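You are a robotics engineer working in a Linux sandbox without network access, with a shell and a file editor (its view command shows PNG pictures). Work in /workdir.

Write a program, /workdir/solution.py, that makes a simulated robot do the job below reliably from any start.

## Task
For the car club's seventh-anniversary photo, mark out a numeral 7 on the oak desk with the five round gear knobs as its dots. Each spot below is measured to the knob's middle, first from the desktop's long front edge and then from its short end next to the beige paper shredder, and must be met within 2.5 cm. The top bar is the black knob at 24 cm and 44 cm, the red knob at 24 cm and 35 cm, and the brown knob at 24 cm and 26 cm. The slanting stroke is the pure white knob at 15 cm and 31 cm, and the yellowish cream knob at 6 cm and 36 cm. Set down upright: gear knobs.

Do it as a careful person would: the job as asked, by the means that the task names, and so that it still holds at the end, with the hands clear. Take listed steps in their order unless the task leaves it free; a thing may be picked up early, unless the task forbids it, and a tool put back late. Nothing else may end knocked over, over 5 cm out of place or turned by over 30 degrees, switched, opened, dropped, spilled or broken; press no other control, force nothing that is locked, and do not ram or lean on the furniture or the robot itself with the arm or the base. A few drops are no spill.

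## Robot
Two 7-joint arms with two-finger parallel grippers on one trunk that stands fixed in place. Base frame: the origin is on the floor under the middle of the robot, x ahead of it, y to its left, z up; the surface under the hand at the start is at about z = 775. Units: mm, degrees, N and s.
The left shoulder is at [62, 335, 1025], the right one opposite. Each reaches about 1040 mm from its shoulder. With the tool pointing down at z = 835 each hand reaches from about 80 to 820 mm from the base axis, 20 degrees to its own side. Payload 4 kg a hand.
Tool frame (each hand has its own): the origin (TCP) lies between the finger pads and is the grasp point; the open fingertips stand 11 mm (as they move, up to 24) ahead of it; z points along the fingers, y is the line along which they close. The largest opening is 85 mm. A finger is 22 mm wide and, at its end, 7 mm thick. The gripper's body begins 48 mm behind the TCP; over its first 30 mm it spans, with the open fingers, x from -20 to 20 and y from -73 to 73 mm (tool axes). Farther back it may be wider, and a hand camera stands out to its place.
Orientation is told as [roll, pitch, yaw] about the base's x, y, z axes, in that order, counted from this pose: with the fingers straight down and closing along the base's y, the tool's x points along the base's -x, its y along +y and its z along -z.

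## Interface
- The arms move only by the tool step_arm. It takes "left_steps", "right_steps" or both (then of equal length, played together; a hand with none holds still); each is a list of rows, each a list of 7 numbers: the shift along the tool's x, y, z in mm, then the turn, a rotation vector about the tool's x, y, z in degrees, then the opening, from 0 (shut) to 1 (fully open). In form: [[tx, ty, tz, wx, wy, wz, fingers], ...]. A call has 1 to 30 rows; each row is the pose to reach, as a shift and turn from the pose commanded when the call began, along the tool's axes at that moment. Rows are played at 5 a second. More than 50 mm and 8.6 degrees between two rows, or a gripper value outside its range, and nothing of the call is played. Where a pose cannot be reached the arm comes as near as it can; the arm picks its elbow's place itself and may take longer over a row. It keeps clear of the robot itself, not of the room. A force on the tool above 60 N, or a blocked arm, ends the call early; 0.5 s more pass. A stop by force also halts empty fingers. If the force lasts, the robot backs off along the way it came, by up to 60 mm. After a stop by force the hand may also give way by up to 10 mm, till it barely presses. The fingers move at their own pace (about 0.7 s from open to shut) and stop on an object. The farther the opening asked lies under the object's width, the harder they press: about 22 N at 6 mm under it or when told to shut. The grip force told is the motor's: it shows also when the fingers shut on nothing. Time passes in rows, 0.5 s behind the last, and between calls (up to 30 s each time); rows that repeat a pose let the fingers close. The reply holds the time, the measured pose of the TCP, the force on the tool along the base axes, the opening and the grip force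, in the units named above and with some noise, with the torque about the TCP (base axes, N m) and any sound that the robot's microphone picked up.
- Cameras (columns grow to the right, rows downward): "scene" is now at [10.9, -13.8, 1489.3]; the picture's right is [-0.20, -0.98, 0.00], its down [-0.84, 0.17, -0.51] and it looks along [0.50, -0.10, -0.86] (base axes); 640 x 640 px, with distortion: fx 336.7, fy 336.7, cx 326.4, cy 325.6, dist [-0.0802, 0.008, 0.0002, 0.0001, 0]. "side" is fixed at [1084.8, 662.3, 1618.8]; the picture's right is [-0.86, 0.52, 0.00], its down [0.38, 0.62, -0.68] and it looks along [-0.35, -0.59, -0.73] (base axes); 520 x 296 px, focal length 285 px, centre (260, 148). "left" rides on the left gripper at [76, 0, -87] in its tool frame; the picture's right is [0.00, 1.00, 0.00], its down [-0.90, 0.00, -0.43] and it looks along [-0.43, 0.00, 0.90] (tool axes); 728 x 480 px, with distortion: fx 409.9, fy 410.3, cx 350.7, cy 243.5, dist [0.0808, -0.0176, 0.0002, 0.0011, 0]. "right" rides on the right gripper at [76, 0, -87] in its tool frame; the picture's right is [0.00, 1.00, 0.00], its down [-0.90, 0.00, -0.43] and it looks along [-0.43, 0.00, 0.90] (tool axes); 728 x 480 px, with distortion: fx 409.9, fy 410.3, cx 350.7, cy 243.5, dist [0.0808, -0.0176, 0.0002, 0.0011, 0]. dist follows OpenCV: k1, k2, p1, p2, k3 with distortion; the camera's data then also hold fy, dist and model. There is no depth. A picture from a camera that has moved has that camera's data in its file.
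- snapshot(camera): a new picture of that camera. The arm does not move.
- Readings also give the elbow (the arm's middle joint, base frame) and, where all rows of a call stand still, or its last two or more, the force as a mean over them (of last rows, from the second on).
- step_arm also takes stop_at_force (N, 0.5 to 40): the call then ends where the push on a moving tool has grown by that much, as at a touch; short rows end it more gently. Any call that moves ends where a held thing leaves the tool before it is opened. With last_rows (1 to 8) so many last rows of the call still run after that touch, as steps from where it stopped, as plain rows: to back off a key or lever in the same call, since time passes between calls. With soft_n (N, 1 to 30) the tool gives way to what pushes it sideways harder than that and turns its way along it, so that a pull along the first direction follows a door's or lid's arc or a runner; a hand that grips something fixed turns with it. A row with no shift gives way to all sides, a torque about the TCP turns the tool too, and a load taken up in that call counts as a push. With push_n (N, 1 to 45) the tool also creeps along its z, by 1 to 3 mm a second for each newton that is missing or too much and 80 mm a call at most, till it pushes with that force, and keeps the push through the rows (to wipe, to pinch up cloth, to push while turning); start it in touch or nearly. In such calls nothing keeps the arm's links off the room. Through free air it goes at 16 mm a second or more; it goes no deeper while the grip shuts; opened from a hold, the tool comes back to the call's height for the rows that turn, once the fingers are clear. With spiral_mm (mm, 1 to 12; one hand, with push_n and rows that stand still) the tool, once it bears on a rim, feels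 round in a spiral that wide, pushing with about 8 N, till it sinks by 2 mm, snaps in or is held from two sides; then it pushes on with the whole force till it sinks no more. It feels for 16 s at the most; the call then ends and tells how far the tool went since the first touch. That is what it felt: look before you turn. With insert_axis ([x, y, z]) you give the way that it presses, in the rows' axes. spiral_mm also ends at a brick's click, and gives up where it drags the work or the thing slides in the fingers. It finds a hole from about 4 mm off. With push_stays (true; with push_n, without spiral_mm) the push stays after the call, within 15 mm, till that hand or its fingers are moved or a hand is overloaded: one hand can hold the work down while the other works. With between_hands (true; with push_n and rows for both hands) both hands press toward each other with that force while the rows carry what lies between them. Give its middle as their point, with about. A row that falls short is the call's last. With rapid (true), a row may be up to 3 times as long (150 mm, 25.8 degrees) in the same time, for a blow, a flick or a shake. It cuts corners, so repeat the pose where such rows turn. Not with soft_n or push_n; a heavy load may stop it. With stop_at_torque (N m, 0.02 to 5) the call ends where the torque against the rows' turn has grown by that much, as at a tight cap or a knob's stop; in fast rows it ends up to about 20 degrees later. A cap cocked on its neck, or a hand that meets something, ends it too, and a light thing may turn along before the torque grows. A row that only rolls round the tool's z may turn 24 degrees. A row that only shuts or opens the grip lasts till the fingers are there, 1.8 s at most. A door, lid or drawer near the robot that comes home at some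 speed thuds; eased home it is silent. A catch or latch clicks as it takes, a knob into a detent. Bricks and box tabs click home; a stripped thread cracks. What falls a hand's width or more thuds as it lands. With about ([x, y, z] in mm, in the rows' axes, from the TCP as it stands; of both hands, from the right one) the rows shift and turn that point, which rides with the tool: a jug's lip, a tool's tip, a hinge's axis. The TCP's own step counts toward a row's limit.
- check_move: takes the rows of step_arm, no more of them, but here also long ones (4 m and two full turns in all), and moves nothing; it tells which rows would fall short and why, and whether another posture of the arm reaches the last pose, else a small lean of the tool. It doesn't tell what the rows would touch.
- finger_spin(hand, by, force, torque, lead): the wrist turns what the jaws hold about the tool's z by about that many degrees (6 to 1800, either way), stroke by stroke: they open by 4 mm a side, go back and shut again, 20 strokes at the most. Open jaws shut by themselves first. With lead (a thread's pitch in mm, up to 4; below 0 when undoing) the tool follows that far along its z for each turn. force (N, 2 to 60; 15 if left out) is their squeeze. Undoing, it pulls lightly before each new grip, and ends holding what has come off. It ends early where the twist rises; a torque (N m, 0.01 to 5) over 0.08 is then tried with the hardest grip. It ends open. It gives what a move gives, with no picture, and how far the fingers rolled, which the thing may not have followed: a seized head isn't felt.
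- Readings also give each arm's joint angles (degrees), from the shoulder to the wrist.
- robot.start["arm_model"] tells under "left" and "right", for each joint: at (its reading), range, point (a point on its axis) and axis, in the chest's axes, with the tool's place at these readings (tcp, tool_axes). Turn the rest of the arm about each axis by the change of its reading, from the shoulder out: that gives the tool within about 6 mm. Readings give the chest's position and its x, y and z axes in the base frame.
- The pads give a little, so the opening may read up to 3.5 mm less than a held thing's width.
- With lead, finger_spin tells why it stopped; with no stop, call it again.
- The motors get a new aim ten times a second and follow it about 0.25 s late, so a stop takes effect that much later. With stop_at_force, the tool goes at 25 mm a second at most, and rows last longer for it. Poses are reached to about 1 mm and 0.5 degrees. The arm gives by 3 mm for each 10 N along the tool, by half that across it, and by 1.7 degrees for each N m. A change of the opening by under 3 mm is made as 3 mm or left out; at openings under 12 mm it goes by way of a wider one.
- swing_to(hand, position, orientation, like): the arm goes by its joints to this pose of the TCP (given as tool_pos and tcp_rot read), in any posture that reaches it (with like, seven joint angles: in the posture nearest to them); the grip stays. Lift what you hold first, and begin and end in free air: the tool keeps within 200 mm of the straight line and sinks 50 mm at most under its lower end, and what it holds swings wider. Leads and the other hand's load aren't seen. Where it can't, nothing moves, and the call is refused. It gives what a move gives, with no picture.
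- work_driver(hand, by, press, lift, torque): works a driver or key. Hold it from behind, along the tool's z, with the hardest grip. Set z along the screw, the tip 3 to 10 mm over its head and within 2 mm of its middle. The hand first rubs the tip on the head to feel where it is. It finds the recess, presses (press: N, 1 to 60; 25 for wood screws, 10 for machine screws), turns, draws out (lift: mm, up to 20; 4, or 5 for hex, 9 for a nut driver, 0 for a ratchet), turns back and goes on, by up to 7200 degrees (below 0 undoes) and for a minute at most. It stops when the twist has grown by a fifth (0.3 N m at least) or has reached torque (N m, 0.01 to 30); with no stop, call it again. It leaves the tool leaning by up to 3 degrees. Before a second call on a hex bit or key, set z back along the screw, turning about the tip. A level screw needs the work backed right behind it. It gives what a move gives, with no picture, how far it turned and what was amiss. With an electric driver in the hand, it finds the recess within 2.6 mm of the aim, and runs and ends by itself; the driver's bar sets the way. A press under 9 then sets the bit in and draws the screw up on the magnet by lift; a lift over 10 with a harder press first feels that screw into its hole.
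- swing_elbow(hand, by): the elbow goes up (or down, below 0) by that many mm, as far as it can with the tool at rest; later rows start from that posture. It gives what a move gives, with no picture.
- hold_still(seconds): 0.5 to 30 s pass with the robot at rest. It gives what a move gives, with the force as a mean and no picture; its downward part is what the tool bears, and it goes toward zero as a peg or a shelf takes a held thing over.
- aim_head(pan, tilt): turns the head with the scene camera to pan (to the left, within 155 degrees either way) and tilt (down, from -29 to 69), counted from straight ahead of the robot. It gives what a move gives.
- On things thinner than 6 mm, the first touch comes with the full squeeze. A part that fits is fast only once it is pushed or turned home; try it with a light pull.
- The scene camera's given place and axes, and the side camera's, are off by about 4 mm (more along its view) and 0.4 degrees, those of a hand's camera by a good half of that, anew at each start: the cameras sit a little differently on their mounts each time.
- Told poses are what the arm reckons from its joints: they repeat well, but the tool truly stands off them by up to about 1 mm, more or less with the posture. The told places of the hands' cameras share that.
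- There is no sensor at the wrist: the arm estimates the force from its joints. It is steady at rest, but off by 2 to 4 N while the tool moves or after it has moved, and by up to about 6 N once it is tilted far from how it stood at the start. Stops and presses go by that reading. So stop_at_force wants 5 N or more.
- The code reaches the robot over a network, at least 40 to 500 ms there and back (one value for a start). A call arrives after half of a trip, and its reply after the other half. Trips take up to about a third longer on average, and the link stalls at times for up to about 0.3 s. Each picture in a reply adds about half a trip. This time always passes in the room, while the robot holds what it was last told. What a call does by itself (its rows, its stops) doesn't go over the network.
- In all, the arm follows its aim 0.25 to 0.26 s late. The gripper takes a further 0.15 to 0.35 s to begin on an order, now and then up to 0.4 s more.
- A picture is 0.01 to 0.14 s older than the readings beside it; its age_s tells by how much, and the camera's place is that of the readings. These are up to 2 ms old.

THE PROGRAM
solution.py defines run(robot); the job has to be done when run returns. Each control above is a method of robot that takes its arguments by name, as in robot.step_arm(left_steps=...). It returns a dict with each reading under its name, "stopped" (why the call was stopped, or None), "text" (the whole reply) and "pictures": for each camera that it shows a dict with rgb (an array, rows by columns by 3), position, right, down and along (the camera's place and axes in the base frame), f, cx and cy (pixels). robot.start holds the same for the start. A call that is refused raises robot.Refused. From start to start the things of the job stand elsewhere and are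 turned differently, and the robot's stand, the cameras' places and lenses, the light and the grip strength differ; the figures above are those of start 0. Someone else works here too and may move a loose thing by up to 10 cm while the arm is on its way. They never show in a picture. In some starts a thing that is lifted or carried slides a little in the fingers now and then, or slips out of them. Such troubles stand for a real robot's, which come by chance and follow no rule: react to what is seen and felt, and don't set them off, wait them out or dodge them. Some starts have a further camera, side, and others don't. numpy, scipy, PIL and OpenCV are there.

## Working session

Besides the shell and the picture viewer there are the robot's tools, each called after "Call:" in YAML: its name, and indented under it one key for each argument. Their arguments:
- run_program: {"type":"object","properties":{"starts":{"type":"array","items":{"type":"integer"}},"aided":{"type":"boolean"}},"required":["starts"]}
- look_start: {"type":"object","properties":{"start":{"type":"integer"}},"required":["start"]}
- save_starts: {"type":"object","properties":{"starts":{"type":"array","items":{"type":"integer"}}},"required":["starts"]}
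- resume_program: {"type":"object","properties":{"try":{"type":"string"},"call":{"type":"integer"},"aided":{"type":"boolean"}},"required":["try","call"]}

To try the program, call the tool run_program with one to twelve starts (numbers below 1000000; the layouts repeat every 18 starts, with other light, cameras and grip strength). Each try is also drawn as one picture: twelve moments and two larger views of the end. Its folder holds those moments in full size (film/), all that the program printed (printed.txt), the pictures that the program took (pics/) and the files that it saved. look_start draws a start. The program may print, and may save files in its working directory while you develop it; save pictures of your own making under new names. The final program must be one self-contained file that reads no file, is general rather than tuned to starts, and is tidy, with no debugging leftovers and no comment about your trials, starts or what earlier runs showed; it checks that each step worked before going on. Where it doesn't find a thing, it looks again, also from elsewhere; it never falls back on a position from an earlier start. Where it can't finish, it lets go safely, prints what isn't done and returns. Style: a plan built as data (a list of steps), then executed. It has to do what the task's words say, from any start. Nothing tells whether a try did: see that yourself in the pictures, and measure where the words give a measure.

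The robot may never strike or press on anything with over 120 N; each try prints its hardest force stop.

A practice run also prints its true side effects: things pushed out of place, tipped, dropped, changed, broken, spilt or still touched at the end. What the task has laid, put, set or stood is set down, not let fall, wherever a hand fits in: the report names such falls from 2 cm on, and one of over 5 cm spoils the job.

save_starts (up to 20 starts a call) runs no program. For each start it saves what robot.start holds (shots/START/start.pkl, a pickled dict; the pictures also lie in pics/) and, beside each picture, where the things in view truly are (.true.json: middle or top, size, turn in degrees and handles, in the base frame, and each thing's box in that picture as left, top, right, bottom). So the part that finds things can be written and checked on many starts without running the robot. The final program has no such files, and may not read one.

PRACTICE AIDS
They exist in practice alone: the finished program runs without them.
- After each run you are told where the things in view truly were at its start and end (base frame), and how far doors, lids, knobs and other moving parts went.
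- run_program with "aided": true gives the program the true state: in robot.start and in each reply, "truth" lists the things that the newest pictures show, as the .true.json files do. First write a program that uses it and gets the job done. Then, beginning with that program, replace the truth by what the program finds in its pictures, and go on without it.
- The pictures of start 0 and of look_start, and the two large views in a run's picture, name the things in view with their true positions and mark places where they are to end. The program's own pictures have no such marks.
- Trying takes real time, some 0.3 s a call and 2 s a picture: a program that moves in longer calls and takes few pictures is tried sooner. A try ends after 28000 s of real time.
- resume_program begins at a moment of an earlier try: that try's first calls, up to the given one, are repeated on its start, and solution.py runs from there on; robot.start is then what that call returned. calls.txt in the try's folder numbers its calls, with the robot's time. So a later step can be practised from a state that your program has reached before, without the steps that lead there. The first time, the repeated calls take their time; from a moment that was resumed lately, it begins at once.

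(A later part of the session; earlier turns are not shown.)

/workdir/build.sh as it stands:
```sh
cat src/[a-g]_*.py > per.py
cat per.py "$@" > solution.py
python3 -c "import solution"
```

Call:
run_program:
  starts: [200,201,202,203,204,205,206,207]
  aided: true

```text
start 200: the program ran to its end; ended at 173 s after 84 calls; force stops 0; side effects: none; picture: runs/015_start200/film.png
truly, at the start (base frame, mm): gear knob middle [728.0, 92.0, 799.0], turned -45.0 degrees; oak desk top [665.0, 113.0, 775.0], turned -135.0 degrees; gear knob middle [676.0, 178.0, 799.0], turned 150.0 degrees; gear knob middle [768.0, 162.0, 799.0], turned 97.0 degrees; gear knob middle [717.0, 236.0, 799.0], turned 107.0 degrees; gear knob middle [376.0, -167.0, 799.0], turned 36.0 degrees; label printer print key middle [589.0, -334.0, 877.0], slid to -0.0 (shut 0.0, open 3.0); label printer lid middle [697.0, -372.0, 893.0], turned to -0.0 degrees (shut 0.0, open 80.0); label printer middle [667.0, -341.0, 825.0], turned -135.0 degrees; CD case middle [665.0, -374.0, 1207.0], turned -135.0 degrees; CD case middle [642.0, -397.0, 1207.0], turned -135.0 degrees; CD case middle [633.0, -404.0, 1207.0], turned -135.0 degrees; CD case middle [651.0, -390.0, 1207.0], turned -135.0 degrees; CD case middle [660.0, -384.0, 1207.0], turned -135.0 degrees; CD case middle [626.0, -412.0, 1207.0], turned -135.0 degrees; CD case middle [618.0, -420.0, 1207.0], turned -135.0 degrees
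truly, at the end (base frame, mm): gear knob middle [662.0, -37.0, 799.0], turned -57.0 degrees; oak desk top [665.0, 113.0, 775.0], turned -135.0 degrees; gear knob middle [596.0, -100.0, 799.0], turned 115.0 degrees; gear knob middle [535.0, -164.0, 799.0], turned 65.0 degrees; gear knob middle [505.0, -64.0, 799.0], turned 74.0 degrees; gear knob middle [475.0, 36.0, 799.0], turned 58.0 degrees; CD case middle [579.0, -458.0, 1207.0], turned -135.0 degrees; CD case middle [590.0, -453.0, 1207.0], turned -135.0 degrees; CD case middle [596.0, -444.0, 1207.0], turned -135.0 degrees; CD case middle [603.0, -435.0, 1207.0], turned -135.0 degrees; CD case middle [613.0, -430.0, 1207.0], turned -135.0 degrees; CD case middle [618.0, -420.0, 1207.0], turned -135.0 degrees; CD case middle [626.0, -412.0, 1207.0], turned -135.0 degrees; CD case middle [633.0, -404.0, 1207.0], turned -135.0 degrees; CD case middle [642.0, -397.0, 1207.0], turned -135.0 degrees; CD case middle [651.0, -390.0, 1207.0], turned -135.0 degrees
truly, parts that move: label printer print key slides from 0 (shut) to 3 (open) mm: -0 at the start, -0 to -0 on the way, -0 at the end; label printer lid turns from 0 (shut) to 80 (open) degrees: -0 at the start, -0 to -0 on the way, -0 at the end; laptop lid turns from 0 (shut) to 100 (open) degrees: -0 at the start, -0 to -0 on the way, -0 at the end; computer power key slides from 0 (shut) to 3 (open) mm: -0 at the start, -0 to -0 on the way, -0 at the end; keyboard tray slides from 0 (shut) to 200 (open) mm: 170 at the start, 170 to 170 on the way, 170 at the end; keyboard enter key slides from 0 (shut) to 3 (open) mm: -0 at the start, -0 to -0 on the way, -0 at the end; middle desk drawer slides from 0 (shut) to 450 (open) mm: 0 at the start, 0 to 0 on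 the way, 0 at the end; keyboard pad0 key slides from 0 (shut) to 3 (open) mm: -0 at the start, -0 to -0 on the way, -0 at the end
Done: all five knobs stand on their spots.

start 201: the program ran to its end; ended at 194 s after 90 calls; force stops 0; side effects: none; picture: runs/015_start201/film.png
truly, at the start (base frame, mm): gear knob middle [755.0, 72.0, 799.0], turned 174.0 degrees; oak desk top [665.0, 43.0, 775.0], turned -135.0 degrees; gear knob middle [666.0, 135.0, 799.0], turned 115.0 degrees; gear knob middle [804.0, 131.0, 799.0], turned -175.0 degrees; gear knob middle [707.0, 184.0, 799.0], turned -45.0 degrees; gear knob middle [331.0, -237.0, 799.0], turned -173.0 degrees; label printer print key middle [589.0, -405.0, 877.0], slid to -0.0 (shut 0.0, open 3.0); CD case middle [681.0, -428.0, 1207.0], turned -135.0 degrees; CD case middle [665.0, -444.0, 1207.0], turned -135.0 degrees; CD case middle [688.0, -420.0, 1207.0], turned -135.0 degrees; CD case middle [642.0, -468.0, 1207.0], turned -135.0 degrees; CD case middle [675.0, -438.0, 1207.0], turned -135.0 degrees; CD case middle [651.0, -461.0, 1207.0], turned -135.0 degrees; CD case middle [633.0, -474.0, 1207.0], turned -135.0 degrees; CD case middle [660.0, -455.0, 1207.0], turned -135.0 degrees; CD case middle [626.0, -483.0, 1207.0], turned -135.0 degrees
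truly, at the end (base frame, mm): gear knob middle [658.0, -112.0, 799.0], turned -161.0 degrees; oak desk top [665.0, 43.0, 775.0], turned -135.0 degrees; gear knob middle [593.0, -175.0, 799.0], turned 58.0 degrees; gear knob middle [529.0, -240.0, 799.0], turned 149.0 degrees; gear knob middle [498.0, -141.0, 799.0], turned -76.0 degrees; gear knob middle [473.0, -38.0, 799.0], turned -145.0 degrees; CD case middle [579.0, -529.0, 1207.0], turned -135.0 degrees; CD case middle [590.0, -524.0, 1207.0], turned -135.0 degrees; CD case middle [596.0, -515.0, 1207.0], turned -135.0 degrees; CD case middle [603.0, -506.0, 1207.0], turned -135.0 degrees; CD case middle [614.0, -501.0, 1207.0], turned -135.0 degrees; CD case middle [618.0, -491.0, 1207.0], turned -135.0 degrees; CD case middle [626.0, -483.0, 1207.0], turned -135.0 degrees; CD case middle [633.0, -474.0, 1207.0], turned -135.0 degrees; CD case middle [642.0, -468.0, 1207.0], turned -135.0 degrees; CD case middle [651.0, -461.0, 1207.0], turned -135.0 degrees
truly, parts that move: label printer print key slides from 0 (shut) to 3 (open) mm: -0 at the start, -0 to -0 on the way, -0 at the end; laptop lid turns from 0 (shut) to 100 (open) degrees: -0 at the start, -0 to -0 on the way, -0 at the end; keyboard pad0 key slides from 0 (shut) to 3 (open) mm: -0 at the start, -0 to -0 on the way, -0 at the end; keyboard enter key slides from 0 (shut) to 3 (open) mm: -0 at the start, -0 to -0 on the way, -0 at the end; top desk drawer slides from 0 (shut) to 450 (open) mm: 0 at the start, 0 to 0 on the way, 0 at the end; keyboard tray slides from 0 (shut) to 200 (open) mm: 170 at the start, 170 to 170 on the way, 170 at the end; label printer lid turns from 0 (shut) to 80 (open) degrees: -0 at the start, -0 to -0 on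 the way, -0 at the end; computer power key slides from 0 (shut) to 3 (open) mm: -0 at the start, -0 to -0 on the way, -0 at the end
Done: all five knobs stand on their spots.

start 202: the program ran to its end; ended at 238 s after 114 calls; force stops 0; side effects: none; picture: runs/015_start202/film.png
truly, at the start (base frame, mm): gear knob middle [795.0, 53.0, 799.0], turned 149.0 degrees; oak desk top [735.0, 43.0, 775.0], turned -135.0 degrees; gear knob middle [696.0, 113.0, 799.0], turned -99.0 degrees; gear knob middle [843.0, 108.0, 799.0], turned -74.0 degrees; gear knob middle [775.0, 205.0, 799.0], turned -154.0 degrees; gear knob middle [372.0, -237.0, 799.0], turned 75.0 degrees; label printer print key middle [660.0, -405.0, 877.0], slid to -0.0 (shut 0.0, open 3.0); CD case middle [704.0, -474.0, 1207.0], turned -135.0 degrees; CD case middle [713.0, -467.0, 1207.0], turned -135.0 degrees; CD case middle [697.0, -483.0, 1207.0], turned -135.0 degrees; CD case middle [736.0, -444.0, 1207.0], turned -135.0 degrees; CD case middle [722.0, -461.0, 1207.0], turned -135.0 degrees; CD case middle [689.0, -491.0, 1207.0], turned -135.0 degrees; CD case middle [751.0, -428.0, 1207.0], turned -135.0 degrees; CD case middle [759.0, -420.0, 1207.0], turned -135.0 degrees; CD case middle [746.0, -438.0, 1207.0], turned -135.0 degrees
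truly, at the end (base frame, mm): gear knob middle [734.0, -108.0, 799.0], turned 124.0 degrees; oak desk top [735.0, 43.0, 775.0], turned -135.0 degrees; gear knob middle [658.0, -165.0, 799.0], turned -130.0 degrees; gear knob middle [605.0, -237.0, 799.0], turned -104.0 degrees; gear knob middle [575.0, -136.0, 799.0], turned 174.0 degrees; gear knob middle [548.0, -34.0, 799.0], turned 98.0 degrees; CD case middle [650.0, -529.0, 1207.0], turned -135.0 degrees; CD case middle [660.0, -524.0, 1207.0], turned -135.0 degrees; CD case middle [667.0, -515.0, 1207.0], turned -135.0 degrees; CD case middle [674.0, -506.0, 1207.0], turned -135.0 degrees; CD case middle [684.0, -501.0, 1207.0], turned -135.0 degrees; CD case middle [689.0, -491.0, 1207.0], turned -135.0 degrees; CD case middle [697.0, -483.0, 1207.0], turned -135.0 degrees; CD case middle [704.0, -474.0, 1207.0], turned -135.0 degrees
truly, parts that move: label printer print key slides from 0 (shut) to 3 (open) mm: -0 at the start, -0 to -0 on the way, -0 at the end; laptop lid turns from 0 (shut) to 100 (open) degrees: -0 at the start, -0 to -0 on the way, -0 at the end; keyboard pad3 key slides from 0 (shut) to 3 (open) mm: -0 at the start, -0 to -0 on the way, -0 at the end; keyboard pad2 key slides from 0 (shut) to 3 (open) mm: -0 at the start, -0 to -0 on the way, -0 at the end; keyboard pad1 key slides from 0 (shut) to 3 (open) mm: -0 at the start, -0 to -0 on the way, -0 at the end; keyboard pad0 key slides from 0 (shut) to 3 (open) mm: -0 at the start, -0 to -0 on the way, -0 at the end; keyboard enter key slides from 0 (shut) to 3 (open) mm: -0 at the start, -0 to -0 on the way, -0 at the end; keyboard tray slides from 0 (shut) to 200 (open) mm: 170 at the start, 170 to 170 on the way, 170 at the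 end
black knob: it is no longer where it was seen; looking again
Done: all five knobs stand on their spots.

start 203: the program ran to its end; ended at 200 s after 98 calls; force stops 0; side effects: none; picture: runs/015_start203/film.png
truly, at the start (base frame, mm): gear knob middle [704.0, 38.0, 799.0], turned 166.0 degrees; oak desk top [665.0, 43.0, 775.0], turned -135.0 degrees; gear knob middle [615.0, 82.0, 799.0], turned -76.0 degrees; gear knob middle [791.0, 105.0, 799.0], turned -96.0 degrees; gear knob middle [707.0, 184.0, 799.0], turned -45.0 degrees; gear knob middle [347.0, -236.0, 799.0], turned 118.0 degrees; label printer print key middle [589.0, -405.0, 877.0], slid to -0.0 (shut 0.0, open 3.0); label printer lid middle [697.0, -442.0, 893.0], turned to -0.0 degrees (shut 0.0, open 80.0); label printer middle [667.0, -412.0, 825.0], turned -135.0 degrees; CD case middle [696.0, -413.0, 1207.0], turned -135.0 degrees; CD case middle [703.0, -404.0, 1207.0], turned -135.0 degrees; CD case middle [711.0, -397.0, 1207.0], turned -135.0 degrees; CD case middle [722.0, -392.0, 1207.0], turned -135.0 degrees; CD case middle [729.0, -383.0, 1207.0], turned -135.0 degrees; CD case middle [735.0, -373.0, 1207.0], turned -135.0 degrees; CD case middle [742.0, -365.0, 1207.0], turned -135.0 degrees
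truly, at the end (base frame, mm): gear knob middle [662.0, -108.0, 799.0], turned 129.0 degrees; oak desk top [665.0, 43.0, 775.0], turned -135.0 degrees; gear knob middle [597.0, -171.0, 799.0], turned -95.0 degrees; gear knob middle [534.0, -235.0, 799.0], turned -129.0 degrees; gear knob middle [502.0, -134.0, 799.0], turned -78.0 degrees; gear knob middle [474.0, -35.0, 799.0], turned 140.0 degrees; CD case middle [579.0, -529.0, 1207.0], turned -135.0 degrees; CD case middle [590.0, -524.0, 1207.0], turned -135.0 degrees; CD case middle [596.0, -515.0, 1207.0], turned -135.0 degrees; CD case middle [603.0, -506.0, 1207.0], turned -135.0 degrees; CD case middle [614.0, -501.0, 1207.0], turned -135.0 degrees; CD case middle [618.0, -491.0, 1207.0], turned -135.0 degrees; CD case middle [626.0, -483.0, 1207.0], turned -135.0 degrees; CD case middle [633.0, -474.0, 1207.0], turned -135.0 degrees; CD case middle [642.0, -468.0, 1207.0], turned -135.0 degrees; CD case middle [651.0, -461.0, 1207.0], turned -135.0 degrees
truly, parts that move: label printer print key slides from 0 (shut) to 3 (open) mm: -0 at the start, -0 to -0 on the way, -0 at the end; label printer lid turns from 0 (shut) to 80 (open) degrees: -0 at the start, -0 to -0 on the way, -0 at the end; laptop lid turns from 0 (shut) to 100 (open) degrees: -0 at the start, -0 to -0 on the way, -0 at the end; keyboard enter key slides from 0 (shut) to 3 (open) mm: -0 at the start, -0 to -0 on the way, -0 at the end; keyboard tray slides from 0 (shut) to 200 (open) mm: 170 at the start, 170 to 170 on the way, 170 at the end; keyboard pad3 key slides from 0 (shut) to 3 (open) mm: -0 at the start, -0 to -0 on the way, -0 at the end; keyboard pad2 key slides from 0 (shut) to 3 (open) mm: -0 at the start, -0 to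 -0 on the way, -0 at the end; keyboard pad0 key slides from 0 (shut) to 3 (open) mm: -0 at the start, -0 to -0 on the way, -0 at the end
black knob: it is no longer where it was seen; looking again
Done: all five knobs stand on their spots.

start 204: the program ran to its end; ended at 227 s after 96 calls; force stops 0; side effects: none; picture: runs/015_start204/film.png
truly, at the start (base frame, mm): gear knob middle [718.0, 15.0, 799.0], turned -33.0 degrees; oak desk top [700.0, 7.0, 775.0], turned -135.0 degrees; gear knob middle [637.0, 66.0, 799.0], turned 143.0 degrees; gear knob middle [834.0, 108.0, 799.0], turned 115.0 degrees; gear knob middle [739.0, 157.0, 799.0], turned 77.0 degrees; gear knob middle [355.0, -245.0, 799.0], turned 9.0 degrees; label printer print key middle [625.0, -440.0, 877.0], slid to -0.0 (shut 0.0, open 3.0); CD case middle [701.0, -480.0, 1207.0], turned -135.0 degrees; CD case middle [669.0, -510.0, 1207.0], turned -135.0 degrees; CD case middle [677.0, -503.0, 1207.0], turned -135.0 degrees; CD case middle [716.0, -464.0, 1207.0], turned -135.0 degrees; CD case middle [686.0, -496.0, 1207.0], turned -135.0 degrees; CD case middle [661.0, -518.0, 1207.0], turned -135.0 degrees; CD case middle [710.0, -474.0, 1207.0], turned -135.0 degrees; CD case middle [696.0, -490.0, 1207.0], turned -135.0 degrees; CD case middle [654.0, -526.0, 1207.0], turned -135.0 degrees
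truly, at the end (base frame, mm): gear knob middle [699.0, -141.0, 799.0], turned 0.0 degrees; oak desk top [700.0, 7.0, 775.0], turned -135.0 degrees; gear knob middle [635.0, -204.0, 799.0], turned 125.0 degrees; gear knob middle [571.0, -271.0, 799.0], turned 82.0 degrees; gear knob middle [542.0, -168.0, 799.0], turned 46.0 degrees; gear knob middle [514.0, -70.0, 799.0], turned 30.0 degrees; CD case middle [614.0, -564.0, 1207.0], turned -135.0 degrees; CD case middle [625.0, -559.0, 1207.0], turned -135.0 degrees; CD case middle [632.0, -550.0, 1207.0], turned -135.0 degrees; CD case middle [638.0, -541.0, 1207.0], turned -135.0 degrees; CD case middle [649.0, -537.0, 1207.0], turned -135.0 degrees; CD case middle [654.0, -526.0, 1207.0], turned -135.0 degrees; CD case middle [661.0, -518.0, 1207.0], turned -135.0 degrees; CD case middle [669.0, -510.0, 1207.0], turned -135.0 degrees; CD case middle [677.0, -503.0, 1207.0], turned -135.0 degrees; label printer print key middle [625.0, -440.0, 877.0], slid to -0.0 (shut 0.0, open 3.0)
truly, parts that move: label printer print key slides from 0 (shut) to 3 (open) mm: -0 at the start, -0 to -0 on the way, -0 at the end; laptop lid turns from 0 (shut) to 100 (open) degrees: -0 at the start, -0 to -0 on the way, -0 at the end; computer power key slides from 0 (shut) to 3 (open) mm: -0 at the start, -0 to -0 on the way, -0 at the end; keyboard enter key slides from 0 (shut) to 3 (open) mm: -0 at the start, -0 to -0 on the way, -0 at the end; keyboard pad3 key slides from 0 (shut) to 3 (open) mm: -0 at the start, -0 to -0 on the way, -0 at the end; keyboard pad2 key slides from 0 (shut) to 3 (open) mm: -0 at the start, -0 to -0 on the way, -0 at the end; keyboard pad1 key slides from 0 (shut) to 3 (open) mm: -0 at the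 start, -0 to -0 on the way, -0 at the end; keyboard pad0 key slides from 0 (shut) to 3 (open) mm: -0 at the start, -0 to -0 on the way, -0 at the end
black knob: it is no longer where it was seen; looking again
Done: all five knobs stand on their spots.

start 205: the program ran to its end; ended at 219 s after 98 calls; force stops 0; side effects: none; picture: runs/015_start205/film.png
truly, at the start (base frame, mm): gear knob middle [728.0, 11.0, 799.0], turned -64.0 degrees; oak desk top [700.0, 7.0, 775.0], turned -135.0 degrees; gear knob middle [684.0, 77.0, 799.0], turned -161.0 degrees; gear knob middle [834.0, 85.0, 799.0], turned -45.0 degrees; gear knob middle [749.0, 118.0, 799.0], turned -105.0 degrees; gear knob middle [326.0, -299.0, 799.0], turned 143.0 degrees; label printer print key middle [625.0, -440.0, 877.0], slid to -0.0 (shut 0.0, open 3.0); CD case middle [654.0, -526.0, 1207.0], turned -135.0 degrees; CD case middle [638.0, -541.0, 1207.0], turned -135.0 degrees; CD case middle [632.0, -550.0, 1207.0], turned -135.0 degrees; CD case middle [649.0, -537.0, 1207.0], turned -135.0 degrees; CD case middle [614.0, -564.0, 1207.0], turned -135.0 degrees; CD case middle [625.0, -559.0, 1207.0], turned -135.0 degrees; CD case middle [716.0, -464.0, 1207.0], turned -135.0 degrees; CD case middle [723.0, -456.0, 1207.0], turned -135.0 degrees; CD case middle [732.0, -448.0, 1207.0], turned -135.0 degrees
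truly, at the end (base frame, mm): gear knob middle [696.0, -146.0, 799.0], turned -75.0 degrees; oak desk top [700.0, 7.0, 775.0], turned -135.0 degrees; gear knob middle [631.0, -209.0, 799.0], turned 178.0 degrees; gear knob middle [570.0, -275.0, 799.0], turned -77.0 degrees; gear knob middle [539.0, -173.0, 799.0], turned -141.0 degrees; gear knob middle [511.0, -74.0, 799.0], turned 167.0 degrees; CD case middle [614.0, -564.0, 1207.0], turned -135.0 degrees; CD case middle [625.0, -559.0, 1207.0], turned -135.0 degrees; CD case middle [632.0, -550.0, 1207.0], turned -135.0 degrees; CD case middle [638.0, -541.0, 1207.0], turned -135.0 degrees; CD case middle [649.0, -537.0, 1207.0], turned -135.0 degrees; CD case middle [654.0, -526.0, 1207.0], turned -135.0 degrees; CD case middle [661.0, -518.0, 1207.0], turned -135.0 degrees; CD case middle [669.0, -510.0, 1207.0], turned -135.0 degrees; CD case middle [677.0, -503.0, 1207.0], turned -135.0 degrees; label printer print key middle [625.0, -440.0, 877.0], slid to -0.0 (shut 0.0, open 3.0)
truly, parts that move: label printer print key slides from 0 (shut) to 3 (open) mm: -0 at the start, -0 to -0 on the way, -0 at the end; laptop lid turns from 0 (shut) to 100 (open) degrees: -0 at the start, -0 to -0 on the way, -0 at the end; keyboard pad6 key slides from 0 (shut) to 3 (open) mm: -0 at the start, -0 to -0 on the way, -0 at the end; keyboard pad3 key slides from 0 (shut) to 3 (open) mm: -0 at the start, -0 to -0 on the way, -0 at the end; keyboard pad2 key slides from 0 (shut) to 3 (open) mm: -0 at the start, -0 to -0 on the way, -0 at the end; computer power key slides from 0 (shut) to 3 (open) mm: -0 at the start, -0 to -0 on the way, -0 at the end; keyboard pad0 key slides from 0 (shut) to 3 (open) mm: -0 at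 the start, -0 to -0 on the way, -0 at the end; top desk drawer slides from 0 (shut) to 450 (open) mm: 0 at the start, 0 to 0 on the way, 0 at the end
white knob: it is no longer where it was seen; looking again
Done: all five knobs stand on their spots.

start 206: the program ran to its end; ended at 231 s after 97 calls; force stops 0; side effects: none; picture: runs/015_start206/film.png
truly, at the start (base frame, mm): gear knob middle [711.0, 87.0, 799.0], turned 25.0 degrees; oak desk top [665.0, 113.0, 775.0], turned -135.0 degrees; gear knob middle [629.0, 163.0, 799.0], turned -45.0 degrees; gear knob middle [747.0, 162.0, 799.0], turned -53.0 degrees; gear knob middle [707.0, 255.0, 799.0], turned -45.0 degrees; gear knob middle [354.0, -165.0, 799.0], turned -161.0 degrees; label printer print key middle [589.0, -334.0, 877.0], slid to -0.0 (shut 0.0, open 3.0); CD case middle [680.0, -358.0, 1207.0], turned -135.0 degrees; CD case middle [688.0, -350.0, 1207.0], turned -135.0 degrees; CD case middle [665.0, -374.0, 1207.0], turned -135.0 degrees; CD case middle [703.0, -334.0, 1207.0], turned -135.0 degrees; CD case middle [696.0, -343.0, 1207.0], turned -135.0 degrees; CD case middle [675.0, -368.0, 1207.0], turned -135.0 degrees; CD case middle [711.0, -326.0, 1207.0], turned -135.0 degrees; CD case middle [642.0, -397.0, 1207.0], turned -135.0 degrees; CD case middle [651.0, -390.0, 1207.0], turned -135.0 degrees
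truly, at the end (base frame, mm): gear knob middle [664.0, -39.0, 799.0], turned 14.0 degrees; oak desk top [665.0, 113.0, 775.0], turned -135.0 degrees; gear knob middle [597.0, -101.0, 799.0], turned -65.0 degrees; gear knob middle [534.0, -167.0, 799.0], turned -85.0 degrees; gear knob middle [505.0, -65.0, 799.0], turned -81.0 degrees; gear knob middle [476.0, 34.0, 799.0], turned -137.0 degrees; CD case middle [579.0, -459.0, 1207.0], turned -135.0 degrees; CD case middle [589.0, -453.0, 1207.0], turned -135.0 degrees; CD case middle [596.0, -445.0, 1207.0], turned -135.0 degrees; CD case middle [603.0, -436.0, 1207.0], turned -135.0 degrees; CD case middle [613.0, -431.0, 1207.0], turned -135.0 degrees; CD case middle [618.0, -420.0, 1207.0], turned -135.0 degrees; CD case middle [626.0, -412.0, 1207.0], turned -135.0 degrees; CD case middle [633.0, -404.0, 1207.0], turned -135.0 degrees; CD case middle [642.0, -397.0, 1207.0], turned -135.0 degrees; CD case middle [651.0, -390.0, 1207.0], turned -135.0 degrees
truly, parts that move: label printer print key slides from 0 (shut) to 3 (open) mm: -0 at the start, -0 to -0 on the way, -0 at the end; laptop lid turns from 0 (shut) to 100 (open) degrees: -0 at the start, -0 to -0 on the way, -0 at the end; keyboard enter key slides from 0 (shut) to 3 (open) mm: -0 at the start, -0 to -0 on the way, -0 at the end; keyboard pad0 key slides from 0 (shut) to 3 (open) mm: -0 at the start, -0 to -0 on the way, -0 at the end; label printer lid turns from 0 (shut) to 80 (open) degrees: -0 at the start, -0 to -0 on the way, -0 at the end; keyboard tray slides from 0 (shut) to 200 (open) mm: 170 at the start, 170 to 170 on the way, 170 at the end; middle desk drawer slides from 0 (shut) to 450 (open) mm: 0 at the start, 0 to 0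 on the way, 0 at the end; computer power key slides from 0 (shut) to 3 (open) mm: -0 at the start, -0 to -0 on the way, -0 at the end
red knob: it is no longer where it was seen; looking again
Done: all five knobs stand on their spots.

start 207: the program ran to its end; ended at 348 s after 186 calls; force stops 0; side effects: none; picture: runs/015_start207/film.png
truly, at the start (base frame, mm): gear knob middle [784.0, 108.0, 799.0], turned -145.0 degrees; oak desk top [735.0, 113.0, 775.0], turned -135.0 degrees; gear knob middle [732.0, 157.0, 799.0], turned -6.0 degrees; gear knob middle [853.0, 178.0, 799.0], turned 164.0 degrees; gear knob middle [807.0, 234.0, 799.0], turned 28.0 degrees; gear knob middle [389.0, -172.0, 799.0], turned 13.0 degrees; label printer print key middle [660.0, -334.0, 877.0], slid to -0.0 (shut 0.0, open 3.0); label printer lid middle [768.0, -372.0, 893.0], turned to -0.0 degrees (shut 0.0, open 80.0); label printer middle [737.0, -341.0, 825.0], turned -135.0 degrees; CD case middle [704.0, -404.0, 1207.0], turned -135.0 degrees; CD case middle [713.0, -397.0, 1207.0], turned -135.0 degrees; CD case middle [736.0, -374.0, 1207.0], turned -135.0 degrees; CD case middle [697.0, -412.0, 1207.0], turned -135.0 degrees; CD case middle [722.0, -390.0, 1207.0], turned -135.0 degrees; CD case middle [751.0, -357.0, 1207.0], turned -135.0 degrees; CD case middle [689.0, -420.0, 1207.0], turned -135.0 degrees
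truly, at the end (base frame, mm): gear knob middle [737.0, -35.0, 799.0], turned -156.0 degrees; oak desk top [735.0, 113.0, 775.0], turned -135.0 degrees; gear knob middle [673.0, -98.0, 799.0], turned 115.0 degrees; gear knob middle [609.0, -162.0, 799.0], turned 132.0 degrees; gear knob middle [579.0, -61.0, 799.0], turned 116.0 degrees; gear knob middle [550.0, 39.0, 799.0], turned 39.0 degrees; CD case middle [650.0, -458.0, 1207.0], turned -135.0 degrees; CD case middle [660.0, -453.0, 1207.0], turned -135.0 degrees; CD case middle [667.0, -444.0, 1207.0], turned -135.0 degrees; CD case middle [674.0, -435.0, 1207.0], turned -135.0 degrees; CD case middle [684.0, -430.0, 1207.0], turned -135.0 degrees; CD case middle [689.0, -420.0, 1207.0], turned -135.0 degrees
truly, parts that move: label printer print key slides from 0 (shut) to 3 (open) mm: -0 at the start, -0 to -0 on the way, -0 at the end; label printer lid turns from 0 (shut) to 80 (open) degrees: -0 at the start, -0 to -0 on the way, -0 at the end; laptop lid turns from 0 (shut) to 100 (open) degrees: -0 at the start, -0 to -0 on the way, -0 at the end; top desk drawer slides from 0 (shut) to 450 (open) mm: 0 at the start, 0 to 0 on the way, 0 at the end; keyboard tray slides from 0 (shut) to 200 (open) mm: 170 at the start, 170 to 170 on the way, 170 at the end; computer power key slides from 0 (shut) to 3 (open) mm: -0 at the start, -0 to -0 on the way, -0 at the end; keyboard enter key slides from 0 (shut) to 3 (open) mm: -0 at the start, -0 to -0 on the way, -0 at the end; middle desk drawer slides from 0 (shut) to 450 (open) mm: 0 at the start, 0 to 0 on the way, 0 at the end
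red knob: it slipped out of the fingers; looking again
white knob: it slipped out of the fingers; looking again
white knob: it slipped out of the fingers; looking again
Done: all five knobs stand on their spots.
```

```bash
cd /workdir && sh build.sh && wc -l solution.py && awk 'length>120{print FILENAME": "FNR": "length}' solution.py; python -m pyflakes solution.py; sed -n 1,420p solution.py
```

```text
1005 solution.py
solution.py: 631: 122
solution.py: 666: 121
solution.py: 681: 122
"""Mark out a numeral 7 on the desk with five gear knobs.

The left hand does the work while the right one waits at the side. Lengths are
in mm and angles in degrees, in the base frame unless stated otherwise.
"""
from contextlib import suppress
from dataclasses import dataclass, field
from functools import lru_cache
from typing import NamedTuple

import cv2
import numpy as np
from scipy import ndimage, sparse
from scipy.sparse.csgraph import dijkstra
from scipy.spatial.transform import Rotation

# Colour: (distance from the long front edge, distance from the shredder's end).
SPOTS = {
    "black": (240, 440),
    "red": (240, 350),
    "brown": (240, 260),
    "white": (150, 310),
    "cream": (60, 360),
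}

# Each step names a method of Job and its arguments.
PLAN = [
    ("clear_view",),
    ("find_desk",),
    ("survey",),
    *[("place", colour) for colour in SPOTS],
    ("review",),
]

UP = np.array([0.0, 0.0, 1.0])
DESK_Z = 775.0
DESK_LENGTH = 1200.0   # how far from the shredder's end knobs are looked for
DESK_DEPTH = 440.0     # and how far from the front edge
BARE_DEPTH = 290.0     # laptop, printer and hutch stand behind this strip

# A knob as (radius, height) from foot to top. Its "head" is the centre of its thick part.
KNOB_PROFILE = np.array([(11, 0), (12.3, 12.5), (22, 26), (20, 38.5), (12.5, 44.5), (0, 48)])
FALLEN_TILTS = (68, 102, 141, 165)  # at which it lies on one of its profile's flats
HEAD_HEIGHT = 31.0
HEAD_RADIUS = 22.0
MIRROR_RIM = 1.5       # this much of a glossy knob's rim mirrors the desk
KINDS = {"black": "black", "red": "red", "brown": "brown", "white": "pale", "cream": "pale"}
FAIR_MATCH = 0.5       # enough for a dark or coloured knob seen from near by
GOOD_MATCH = 0.72      # needed from afar, and to tell a pale knob from a lamp's glare

EASY_POSTURE = [0, 10, 0, 90, 0, 80, 0]  # joint angles with the elbow up and nothing twisted
HAND_LENGTH = 310.0    # wrist to TCP
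WRIST_REACH = 712.0    # shoulder to wrist, with the elbow still bent
GRIP_OPENING = 35.0    # asked of the fingers for a firm hold
FINGER_ROOM = 17.0     # the open fingers are this much wider than the knob
CARRY_HEIGHT = 30.0    # under a carried knob: room to slide in the fingers, yet only a short fall
FALLEN_HEIGHT = 7.0    # under one that lies on its side and would not land on its foot
HOVER = 52.0           # this far above a grip the fingertips clear the knobs' tops
ON_SPOT = 12.0         # a knob measured this near to its spot is left there


class Trouble(Exception):
    """A step did not work."""


def unit(vectors):
    return vectors / np.maximum(np.linalg.norm(vectors, axis=-1, keepdims=True), 1e-9)


def wrap(angle):
    return (angle + 180.0) % 360.0 - 180.0


def bearing(vector):
    return float(np.degrees(np.arctan2(vector[1], vector[0])))


def direction(heading, tilt=90.0):
    """Unit vectors with this compass heading and this angle from straight up."""
    heading, tilt = np.broadcast_arrays(np.radians(heading), np.radians(tilt))
    return np.stack([np.sin(tilt) * np.cos(heading), np.sin(tilt) * np.sin(heading), np.cos(tilt)], -1)


def flat_distance(a, b):
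    return np.linalg.norm((np.asarray(a) - b)[..., :2], axis=-1)


# ---------------------------------------------------------------- the robot's shape

def tool_frame(reading, hand):
    """Measured place and axes (as columns) of a hand."""
    turn = Rotation.from_euler("xyz", reading[f"{hand}_tcp_rot"], degrees=True).as_matrix()
    return np.array(reading[f"{hand}_tool_pos"], float), turn @ np.diag([-1.0, 1.0, -1.0])


@lru_cache(maxsize=None)
def hand_spheres(opening):
    """Spheres (x, y, z, radius) in the tool frame that fill the hand at this opening."""
    half = opening / 2
    tip = 24.0 - 13.0 * (opening / 85.0) ** 2.5
    finger = [(x, half + 3.5, z, 4) for x in (-7.5, -2.5, 2.5, 7.5) for z in np.linspace(tip - 3.5, tip - 35, 8)]
    for x in (-6, 6):
        finger += list(np.linspace((x, half + 13, tip - 44, 11), (x, 55, -66, 17), 5))
        finger += list(np.linspace((x, half + 9, tip - 48, 11), (x, 15, -68, 17), 5))
    finger = np.array(finger)
    wrist = np.linspace((0, 0, -100, 38), (0, 0, -HAND_LENGTH, 52), 9)
    cameras = [(76, 0, -100, 22), (55, -28, -155, 26), (55, 0, -155, 26), (55, 28, -155, 26)]
    return np.vstack([finger, finger * (1, -1, 1, 1), wrist, cameras])


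def placed_hand(position, axes, opening):
    spheres = hand_spheres(int(np.clip(opening, 0, 85)))
    return np.column_stack([position + spheres[:, :3] @ axes.T, spheres[:, 3]])


def arm_spheres(reading, hand, shoulder):
    """Spheres in the base frame that fill one arm as it stands."""
    position, axes = tool_frame(reading, hand)
    joints = [shoulder, reading[f"{hand}_elbow"], position - HAND_LENGTH * axes[:, 2]]
    links = [np.linspace((*a, 52), (*b, 52), 14) for a, b in zip(joints, joints[1:])]
    return np.vstack([placed_hand(position, axes, reading[f"{hand}_gripper_width"]), *links])


# ---------------------------------------------------------------- pictures

class View:
    """A picture that can be read at points of the room.

    Colours are held as tints: yellowness (near 0 on the desk's wood, in shade
    and glare alike), redness and brightness.
    """

    def __init__(self, picture, body):
        self.position = np.array(picture["position"], float)
        self.axes = np.array([picture["right"], picture["down"], picture["along"]], float)
        self.focal = np.array([picture["f"], picture.get("fy", picture["f"])])
        self.centre = np.array([picture["cx"], picture["cy"]])
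        self.distortion = picture.get("dist", np.zeros(5))
        red, green, blue = cv2.split(cv2.GaussianBlur(np.asarray(picture["rgb"], np.float32), (0, 0), 0.7))
        total = red + green + blue + 30
        self.layers = cv2.merge([3 * (green - blue - 0.28 * (red - green)) / total, (red - green) / total,
                                 0.25 * np.log(total), self._unhidden(red.shape, body)])

    def _unhidden(self, shape, body):
        """1 where the robot's own body is not in the way, else 0."""
        mask = np.ones(shape, np.float32)
        sight = unit(body[:, :3] - self.position)
        across = unit(np.cross(sight, self.axes[1]))
        circle = direction(np.arange(0, 360, 30))
        rims = circle[:, :1] * across[:, None] + circle[:, 1:2] * np.cross(sight, across)[:, None]
        for pixels, ahead in zip(*self.project(body[:, None, :3] + (body[:, None, 3:] + 2) * rims)):
            if ahead.sum() > 2:
                cv2.fillConvexPoly(mask, cv2.convexHull(pixels[ahead].round().astype(np.int32)), 0)
        return mask

    def project(self, points):
        """Pixels of the points, and whether each lies ahead of the lens."""
        local = (points - self.position) @ self.axes.T
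        depth = np.maximum(local[..., 2], 1.0)
        x, y = local[..., 0] / depth, local[..., 1] / depth
        k1, k2, p1, p2, k3 = self.distortion
        r2 = x * x + y * y
        gain = 1 + r2 * (k1 + r2 * (k2 + r2 * k3))
        bent = np.stack([x * gain + 2 * p1 * x * y + p2 * (r2 + 2 * x * x),
                         y * gain + 2 * p2 * x * y + p1 * (r2 + 2 * y * y)], -1)
        return bent * self.focal + self.centre, (local[..., 2] > 15) & (r2 < 4)

    def tints(self, points):
        """Tints seen at the points, and whether each point is in sight."""
        pixels, ahead = self.project(points)
        pixels = np.where(ahead[..., None], pixels, -9).astype(np.float32)
        read = cv2.remap(self.layers, pixels.reshape(-1, *pixels.shape[-2:]), None, cv2.INTER_LINEAR)
        read = read.reshape(*ahead.shape, 4)
        return read[..., :3], read[..., 3] > 0.99


def woodiness(tints):
    """From 0 to 1: how much tints look like the desk's reddish wood."""
    yellow, red = tints[..., 0], tints[..., 1]
    return np.clip((0.22 - np.abs(yellow)) / 0.08, 0, 1) * np.clip((red - 0.04) / 0.05, 0, 1)


# ---------------------------------------------------------------- the desk

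class Desk(NamedTuple):
    """The desktop's corner by the shredder, and the heading of the front edge from there."""
    corner: np.ndarray
    heading: float

    def point(self, from_front, from_end, height=0.0):
        return (self.corner + np.multiply.outer(from_front, direction(self.heading - 90))
                + np.multiply.outer(from_end, direction(self.heading)) + height * UP)

    def grid(self, from_front, from_end, height=0.0):
        return self.point(*np.meshgrid(from_front, from_end, indexing="ij"), height)

    def measure(self, points):
        """Distances of points from the front edge and from the short end."""
        offset = points - self.corner
        return offset @ direction(self.heading - 90), offset @ direction(self.heading)


def running_mean(values, size, axis):
    """Mean over the next `size` cells along an axis."""
    return ndimage.uniform_filter1d(values, size, axis, mode="constant", origin=-(size // 2))


def edge_evidence(tints, seen, axis, band):
    """Per cell: does wood begin here along this axis, and can the picture tell?"""
    smooth = ndimage.uniform_filter1d(tints, 2 * band + 1, 1 - axis)
    inside = running_mean(smooth, band, axis)
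    contrast = np.linalg.norm(inside - np.roll(inside, band, axis), axis=-1)
    known = ndimage.minimum_filter(seen, 2 * band + 1, mode="constant").astype(np.float32)
    return known * woodiness(np.roll(inside, -band, axis)) * contrast / (contrast + 0.15), known


def fit_desk(views, near, span, headings, cell, lengths):
    """The right-angled corner of wood that the views show best, and how well (0 to 1).

    The corner is sought within `span` of `near`; `lengths` tells how much of the
    front edge and of the short end is compared.
    """
    band = max(2, round(5 / cell))
    front_cells, end_cells = (round(length / cell) for length in lengths)
    rows, columns = (np.arange(-span, span + length, cell) for length in lengths[::-1])
    count = round(2 * span / cell)
    best, best_score = None, -1.0
    for heading in headings:
        frame = Desk(near, heading)
        maps = [view.tints(frame.grid(rows, columns)) for view in views]
        score = 1.0
        for axis, cells in enumerate((front_cells, end_cells)):
            evidence, known = np.sum([edge_evidence(*each, axis, band) for each in maps], axis=0)
            share = running_mean(evidence, cells, 1 - axis) / np.maximum(running_mean(known, cells, 1 - axis), 0.6)
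            score = score * np.sqrt(np.maximum(share, 0))
        wood = sum(woodiness(tints) * seen for tints, seen in maps)
        seen = sum(seen.astype(np.float32) for _, seen in maps)
        wood, seen = (running_mean(running_mean(each, round(BARE_DEPTH / cell), 0), front_cells, 1)
                      for each in (wood, seen))
        score = (score * (wood / np.maximum(seen, 0.3)) ** 2)[:count, :count]
        row, column = np.unravel_index(score.argmax(), score.shape)
        if score[row, column] > best_score:
            best_score = float(score[row, column])
            best = Desk(frame.point(rows[row] - cell / 2, columns[column] - cell / 2), float(heading))
    return best, best_score


def rough_desk(view):
    """The desk anywhere before the robot, from one picture of the head camera."""
    return fit_desk([view], np.array([350.0, 0.0, DESK_Z]), 600, np.arange(0, 180, 1.5), 6, (900, 560))


def exact_desk(views, rough):
    """The desk from pictures taken above its edges."""
    near, _ = fit_desk(views, rough.corner, 90, rough.heading + np.arange(-6, 6.1, 1.0), 3, (480, 300))
    return fit_desk(views, near.corner, 20, near.heading + np.arange(-1, 1.1, 0.2), 1, (480, 300))


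# ---------------------------------------------------------------- the knobs

@dataclass(eq=False)
class Knob:
    head: np.ndarray
    axis: np.ndarray = field(default_factory=UP.copy)  # from foot to top
    disturbed: bool = False                            # it may have toppled since it was last seen

    @property
    def tilt(self):
        return float(np.degrees(np.arccos(np.clip(self.axis[2], -1, 1))))

    @property
    def upright(self):
        return self.tilt < 30

    def spheres(self):
        return np.array([(*self.head, HEAD_RADIUS), (*(self.head - 22 * self.axis), 13)])


class Sighting(NamedTuple):
    kind: str  # "black", "red", "brown" or "pale"
    head: np.ndarray
    score: float
    yellowness: float


def resting_height(tilt):
    """Height of the head above the desk when a knob rests at this tilt."""
    tilt = np.radians(np.asarray(tilt, float))[..., None]
    radius, height = KNOB_PROFILE.T
    return (radius * np.abs(np.sin(tilt)) + (HEAD_HEIGHT - height) * np.cos(tilt)).max(axis=-1)


@lru_cache(maxsize=None)
def outline(aspect, nearness, count):
    """Points and outward normals of a knob's outline, as (sideways, topward) from its head.

    The aspect is the angle between its axis and the way to the camera; the
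    nearness is 1000 over the camera's distance.
    """
    scale, middle = 4, 200
    sine, cosine = np.sin(np.radians(aspect)), np.cos(np.radians(aspect))
    circle = direction(np.arange(0, 360, 10))
    rings = []
    for radius, height in KNOB_PROFILE - (0, HEAD_HEIGHT):
        toward = height * cosine - radius * circle[:, 1] * sine
        ring = np.column_stack([radius * circle[:, 0], height * sine + radius * circle[:, 1] * cosine])
        rings.append((middle + scale * ring / (1 - toward[:, None] * nearness / 1000)).round().astype(np.int32))
    shape = np.zeros((2 * middle, 2 * middle), np.uint8)
    for pair in zip(rings, rings[1:]):
        cv2.fillConvexPoly(shape, cv2.convexHull(np.vstack(pair)), 1)
    rim = cv2.findContours(shape, cv2.RETR_EXTERNAL, cv2.CHAIN_APPROX_NONE)[0][0][:, 0]
    rim = ndimage.gaussian_filter1d((rim - middle) / scale, 4, axis=0, mode="wrap")
    normals = unit(np.roll(rim, -2, 0) - np.roll(rim, 2, 0))[:, ::-1] * (1, -1)
    normals *= np.sign(np.sum(normals * rim))
    chosen = np.arange(count) * len(rim) // count
    return rim[chosen], normals[chosen]


def match_outlines(view, heads, axes, gaps, count):
    """Compare supposed knobs with a picture.

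    Gives for each one a score up to 1, for its own tint just inside the outline
    and another just outside (by each of the gaps) all the way round, and that
    own tint.
    """
    axes = np.broadcast_to(axes, heads.shape)
    toward = unit(view.position - heads)
    nearness = np.minimum(np.round(1000 / np.linalg.norm(view.position - heads, axis=1)), 9).astype(int)
    aspects = 2 * np.round(np.degrees(np.arccos(np.clip(np.sum(axes * toward, 1), -1, 1))) / 2).astype(int)
    sideways = unit(np.cross(axes + 1e-5, toward))
    plane = np.stack([sideways, np.cross(toward, sideways)], 1)
    shapes = np.array([outline(aspect, near, count) for aspect, near in zip(aspects, nearness)])
    rims, normals = shapes[:, 0] @ plane, shapes[:, 1] @ plane
    core, core_seen = view.tints(heads[:, None] + rims * np.resize([0.65, 0.35], count)[:, None])
    own = np.median(core, axis=1, keepdims=True)
    offsets = np.multiply.outer(gaps, normals)
    inner, inner_seen = view.tints(heads[:, None] + rims - offsets - MIRROR_RIM * normals)
    outer, outer_seen = view.tints(heads[:, None] + rims + offsets)
    inner, outer = (np.linalg.norm(each - own, axis=-1) for each in (inner, outer))
    contrast = np.clip(np.median(outer[-1], axis=1, keepdims=True), 0.15, 0.35)
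    evidence = np.tanh(2.5 * (outer - inner) / contrast).mean(axis=0)
    seen = (inner_seen & outer_seen).all(axis=0)
    weights = seen / np.maximum(seen.sum(1, keepdims=True), 1)
    mean = np.sum(weights * evidence, 1)
    spread = np.sum(weights * np.abs(evidence - mean[:, None]), 1)
    in_sight = np.clip((seen.mean(1) - 0.5) / 0.35, 0, 1) * (core_seen.mean(1) > 0.75)
    return (mean - 0.7 * spread) * in_sight, own[:, 0]


def kind_of(tint, wood):
    """The kind of knob that has this tint where the desk has that of `wood`, or None."""
    yellow, red, bright = tint
    if red < 0.095:
        return "pale" if bright > wood[2] + 0.08 else "black"
    if yellow < -0.4 * red and red > 0.25:
        return "red"
    if yellow > 0.5 * red:
        return "brown"
    return None


def flat_offsets(radius, step):
    line = np.arange(-radius, radius + step / 2, step)
    return np.array([(x, y, 0.0) for x in line for y in line])


def find_knobs(view, desk):
    """Everything on the desk that looks like a knob's head, the best match first."""
    cell = 4
    places = desk.grid(np.arange(8, DESK_DEPTH, cell), np.arange(8, DESK_LENGTH, cell), HEAD_HEIGHT)
    tints, seen = view.tints(places)
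    wooden = seen & (woodiness(tints) > 0.5)
    if not wooden.any():
        return []
    wood = np.median(tints[wooden], axis=0)
    odd = seen & (np.linalg.norm(tints - wood, axis=-1) > 0.1)
    scores = np.zeros(odd.shape)
    for row in np.flatnonzero(odd.any(axis=1)):
        scores[row, odd[row]] = match_outlines(view, places[row, odd[row]], UP, (5,), 24)[0]
    sightings = []
    for place in places[(scores > 0.25) & (scores == ndimage.maximum_filter(scores, 11))]:
        pixel = np.linalg.norm(place - view.position) / view.focal[0]
        heads = place + flat_offsets(5, 0.5)
        fits, own = match_outlines(view, heads, UP, (0.5 + 1.5 * pixel, 2 + pixel, 5), 48)
        best = fits.argmax()
        kind = kind_of(own[best], wood)
        on_edge = min(desk.measure(heads[best])) < 5
        if kind and fits[best] > (FAIR_MATCH if on_edge else 0.15):
            face, face_seen = view.tints(heads[best] + flat_offsets(12, 2))
            sightings.append(Sighting(kind, heads[best], float(fits[best]), float(face[face_seen, 0].mean())))
    return sorted(sightings, key=lambda each: -each.score)


def fit_knob(views, near):
    """The resting pose, upright or fallen, that fits the views best near a place, and its score."""
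    def best(heads, headings, tilt, gaps):
        heads, headings = np.repeat(heads, len(headings), axis=0), np.tile(headings, len(heads))
        scores = np.mean([match_outlines(view, heads, direction(headings, tilt), gaps, 48)[0] for view in views], 0)
        return heads[scores.argmax()], headings[scores.argmax()], float(scores.max())

    def fit(tilt):
        head = np.array([*near[:2], DESK_Z + resting_height(tilt)])
        head, heading, score = best(head + flat_offsets(12, 3), np.arange(0, 360 if tilt else 1, 20), tilt, (3,))
        for step in (2, 2, 1, 1, 0.5, 0.5):
            headings = heading + np.array([-4, 0, 4]) * step
            head, heading, score = best(head + flat_offsets(step, step), headings, tilt, (0.8, 2, 4))
        return Knob(head, direction(heading, tilt)), score

    standing = fit(0)
    fallen = max(map(fit, FALLEN_TILTS), key=lambda each: each[1])
    return fallen if fallen[1] > standing[1] + 0.04 else standing


# ---------------------------------------------------------------- moving an arm

class Pose(NamedTuple):
    """The fingers lean from straight down toward `heading`; at roll 0 the camera is on that side too."""
    position: np.ndarray
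    heading: float
    lean: float
python3.13: No module named pyflakes
```

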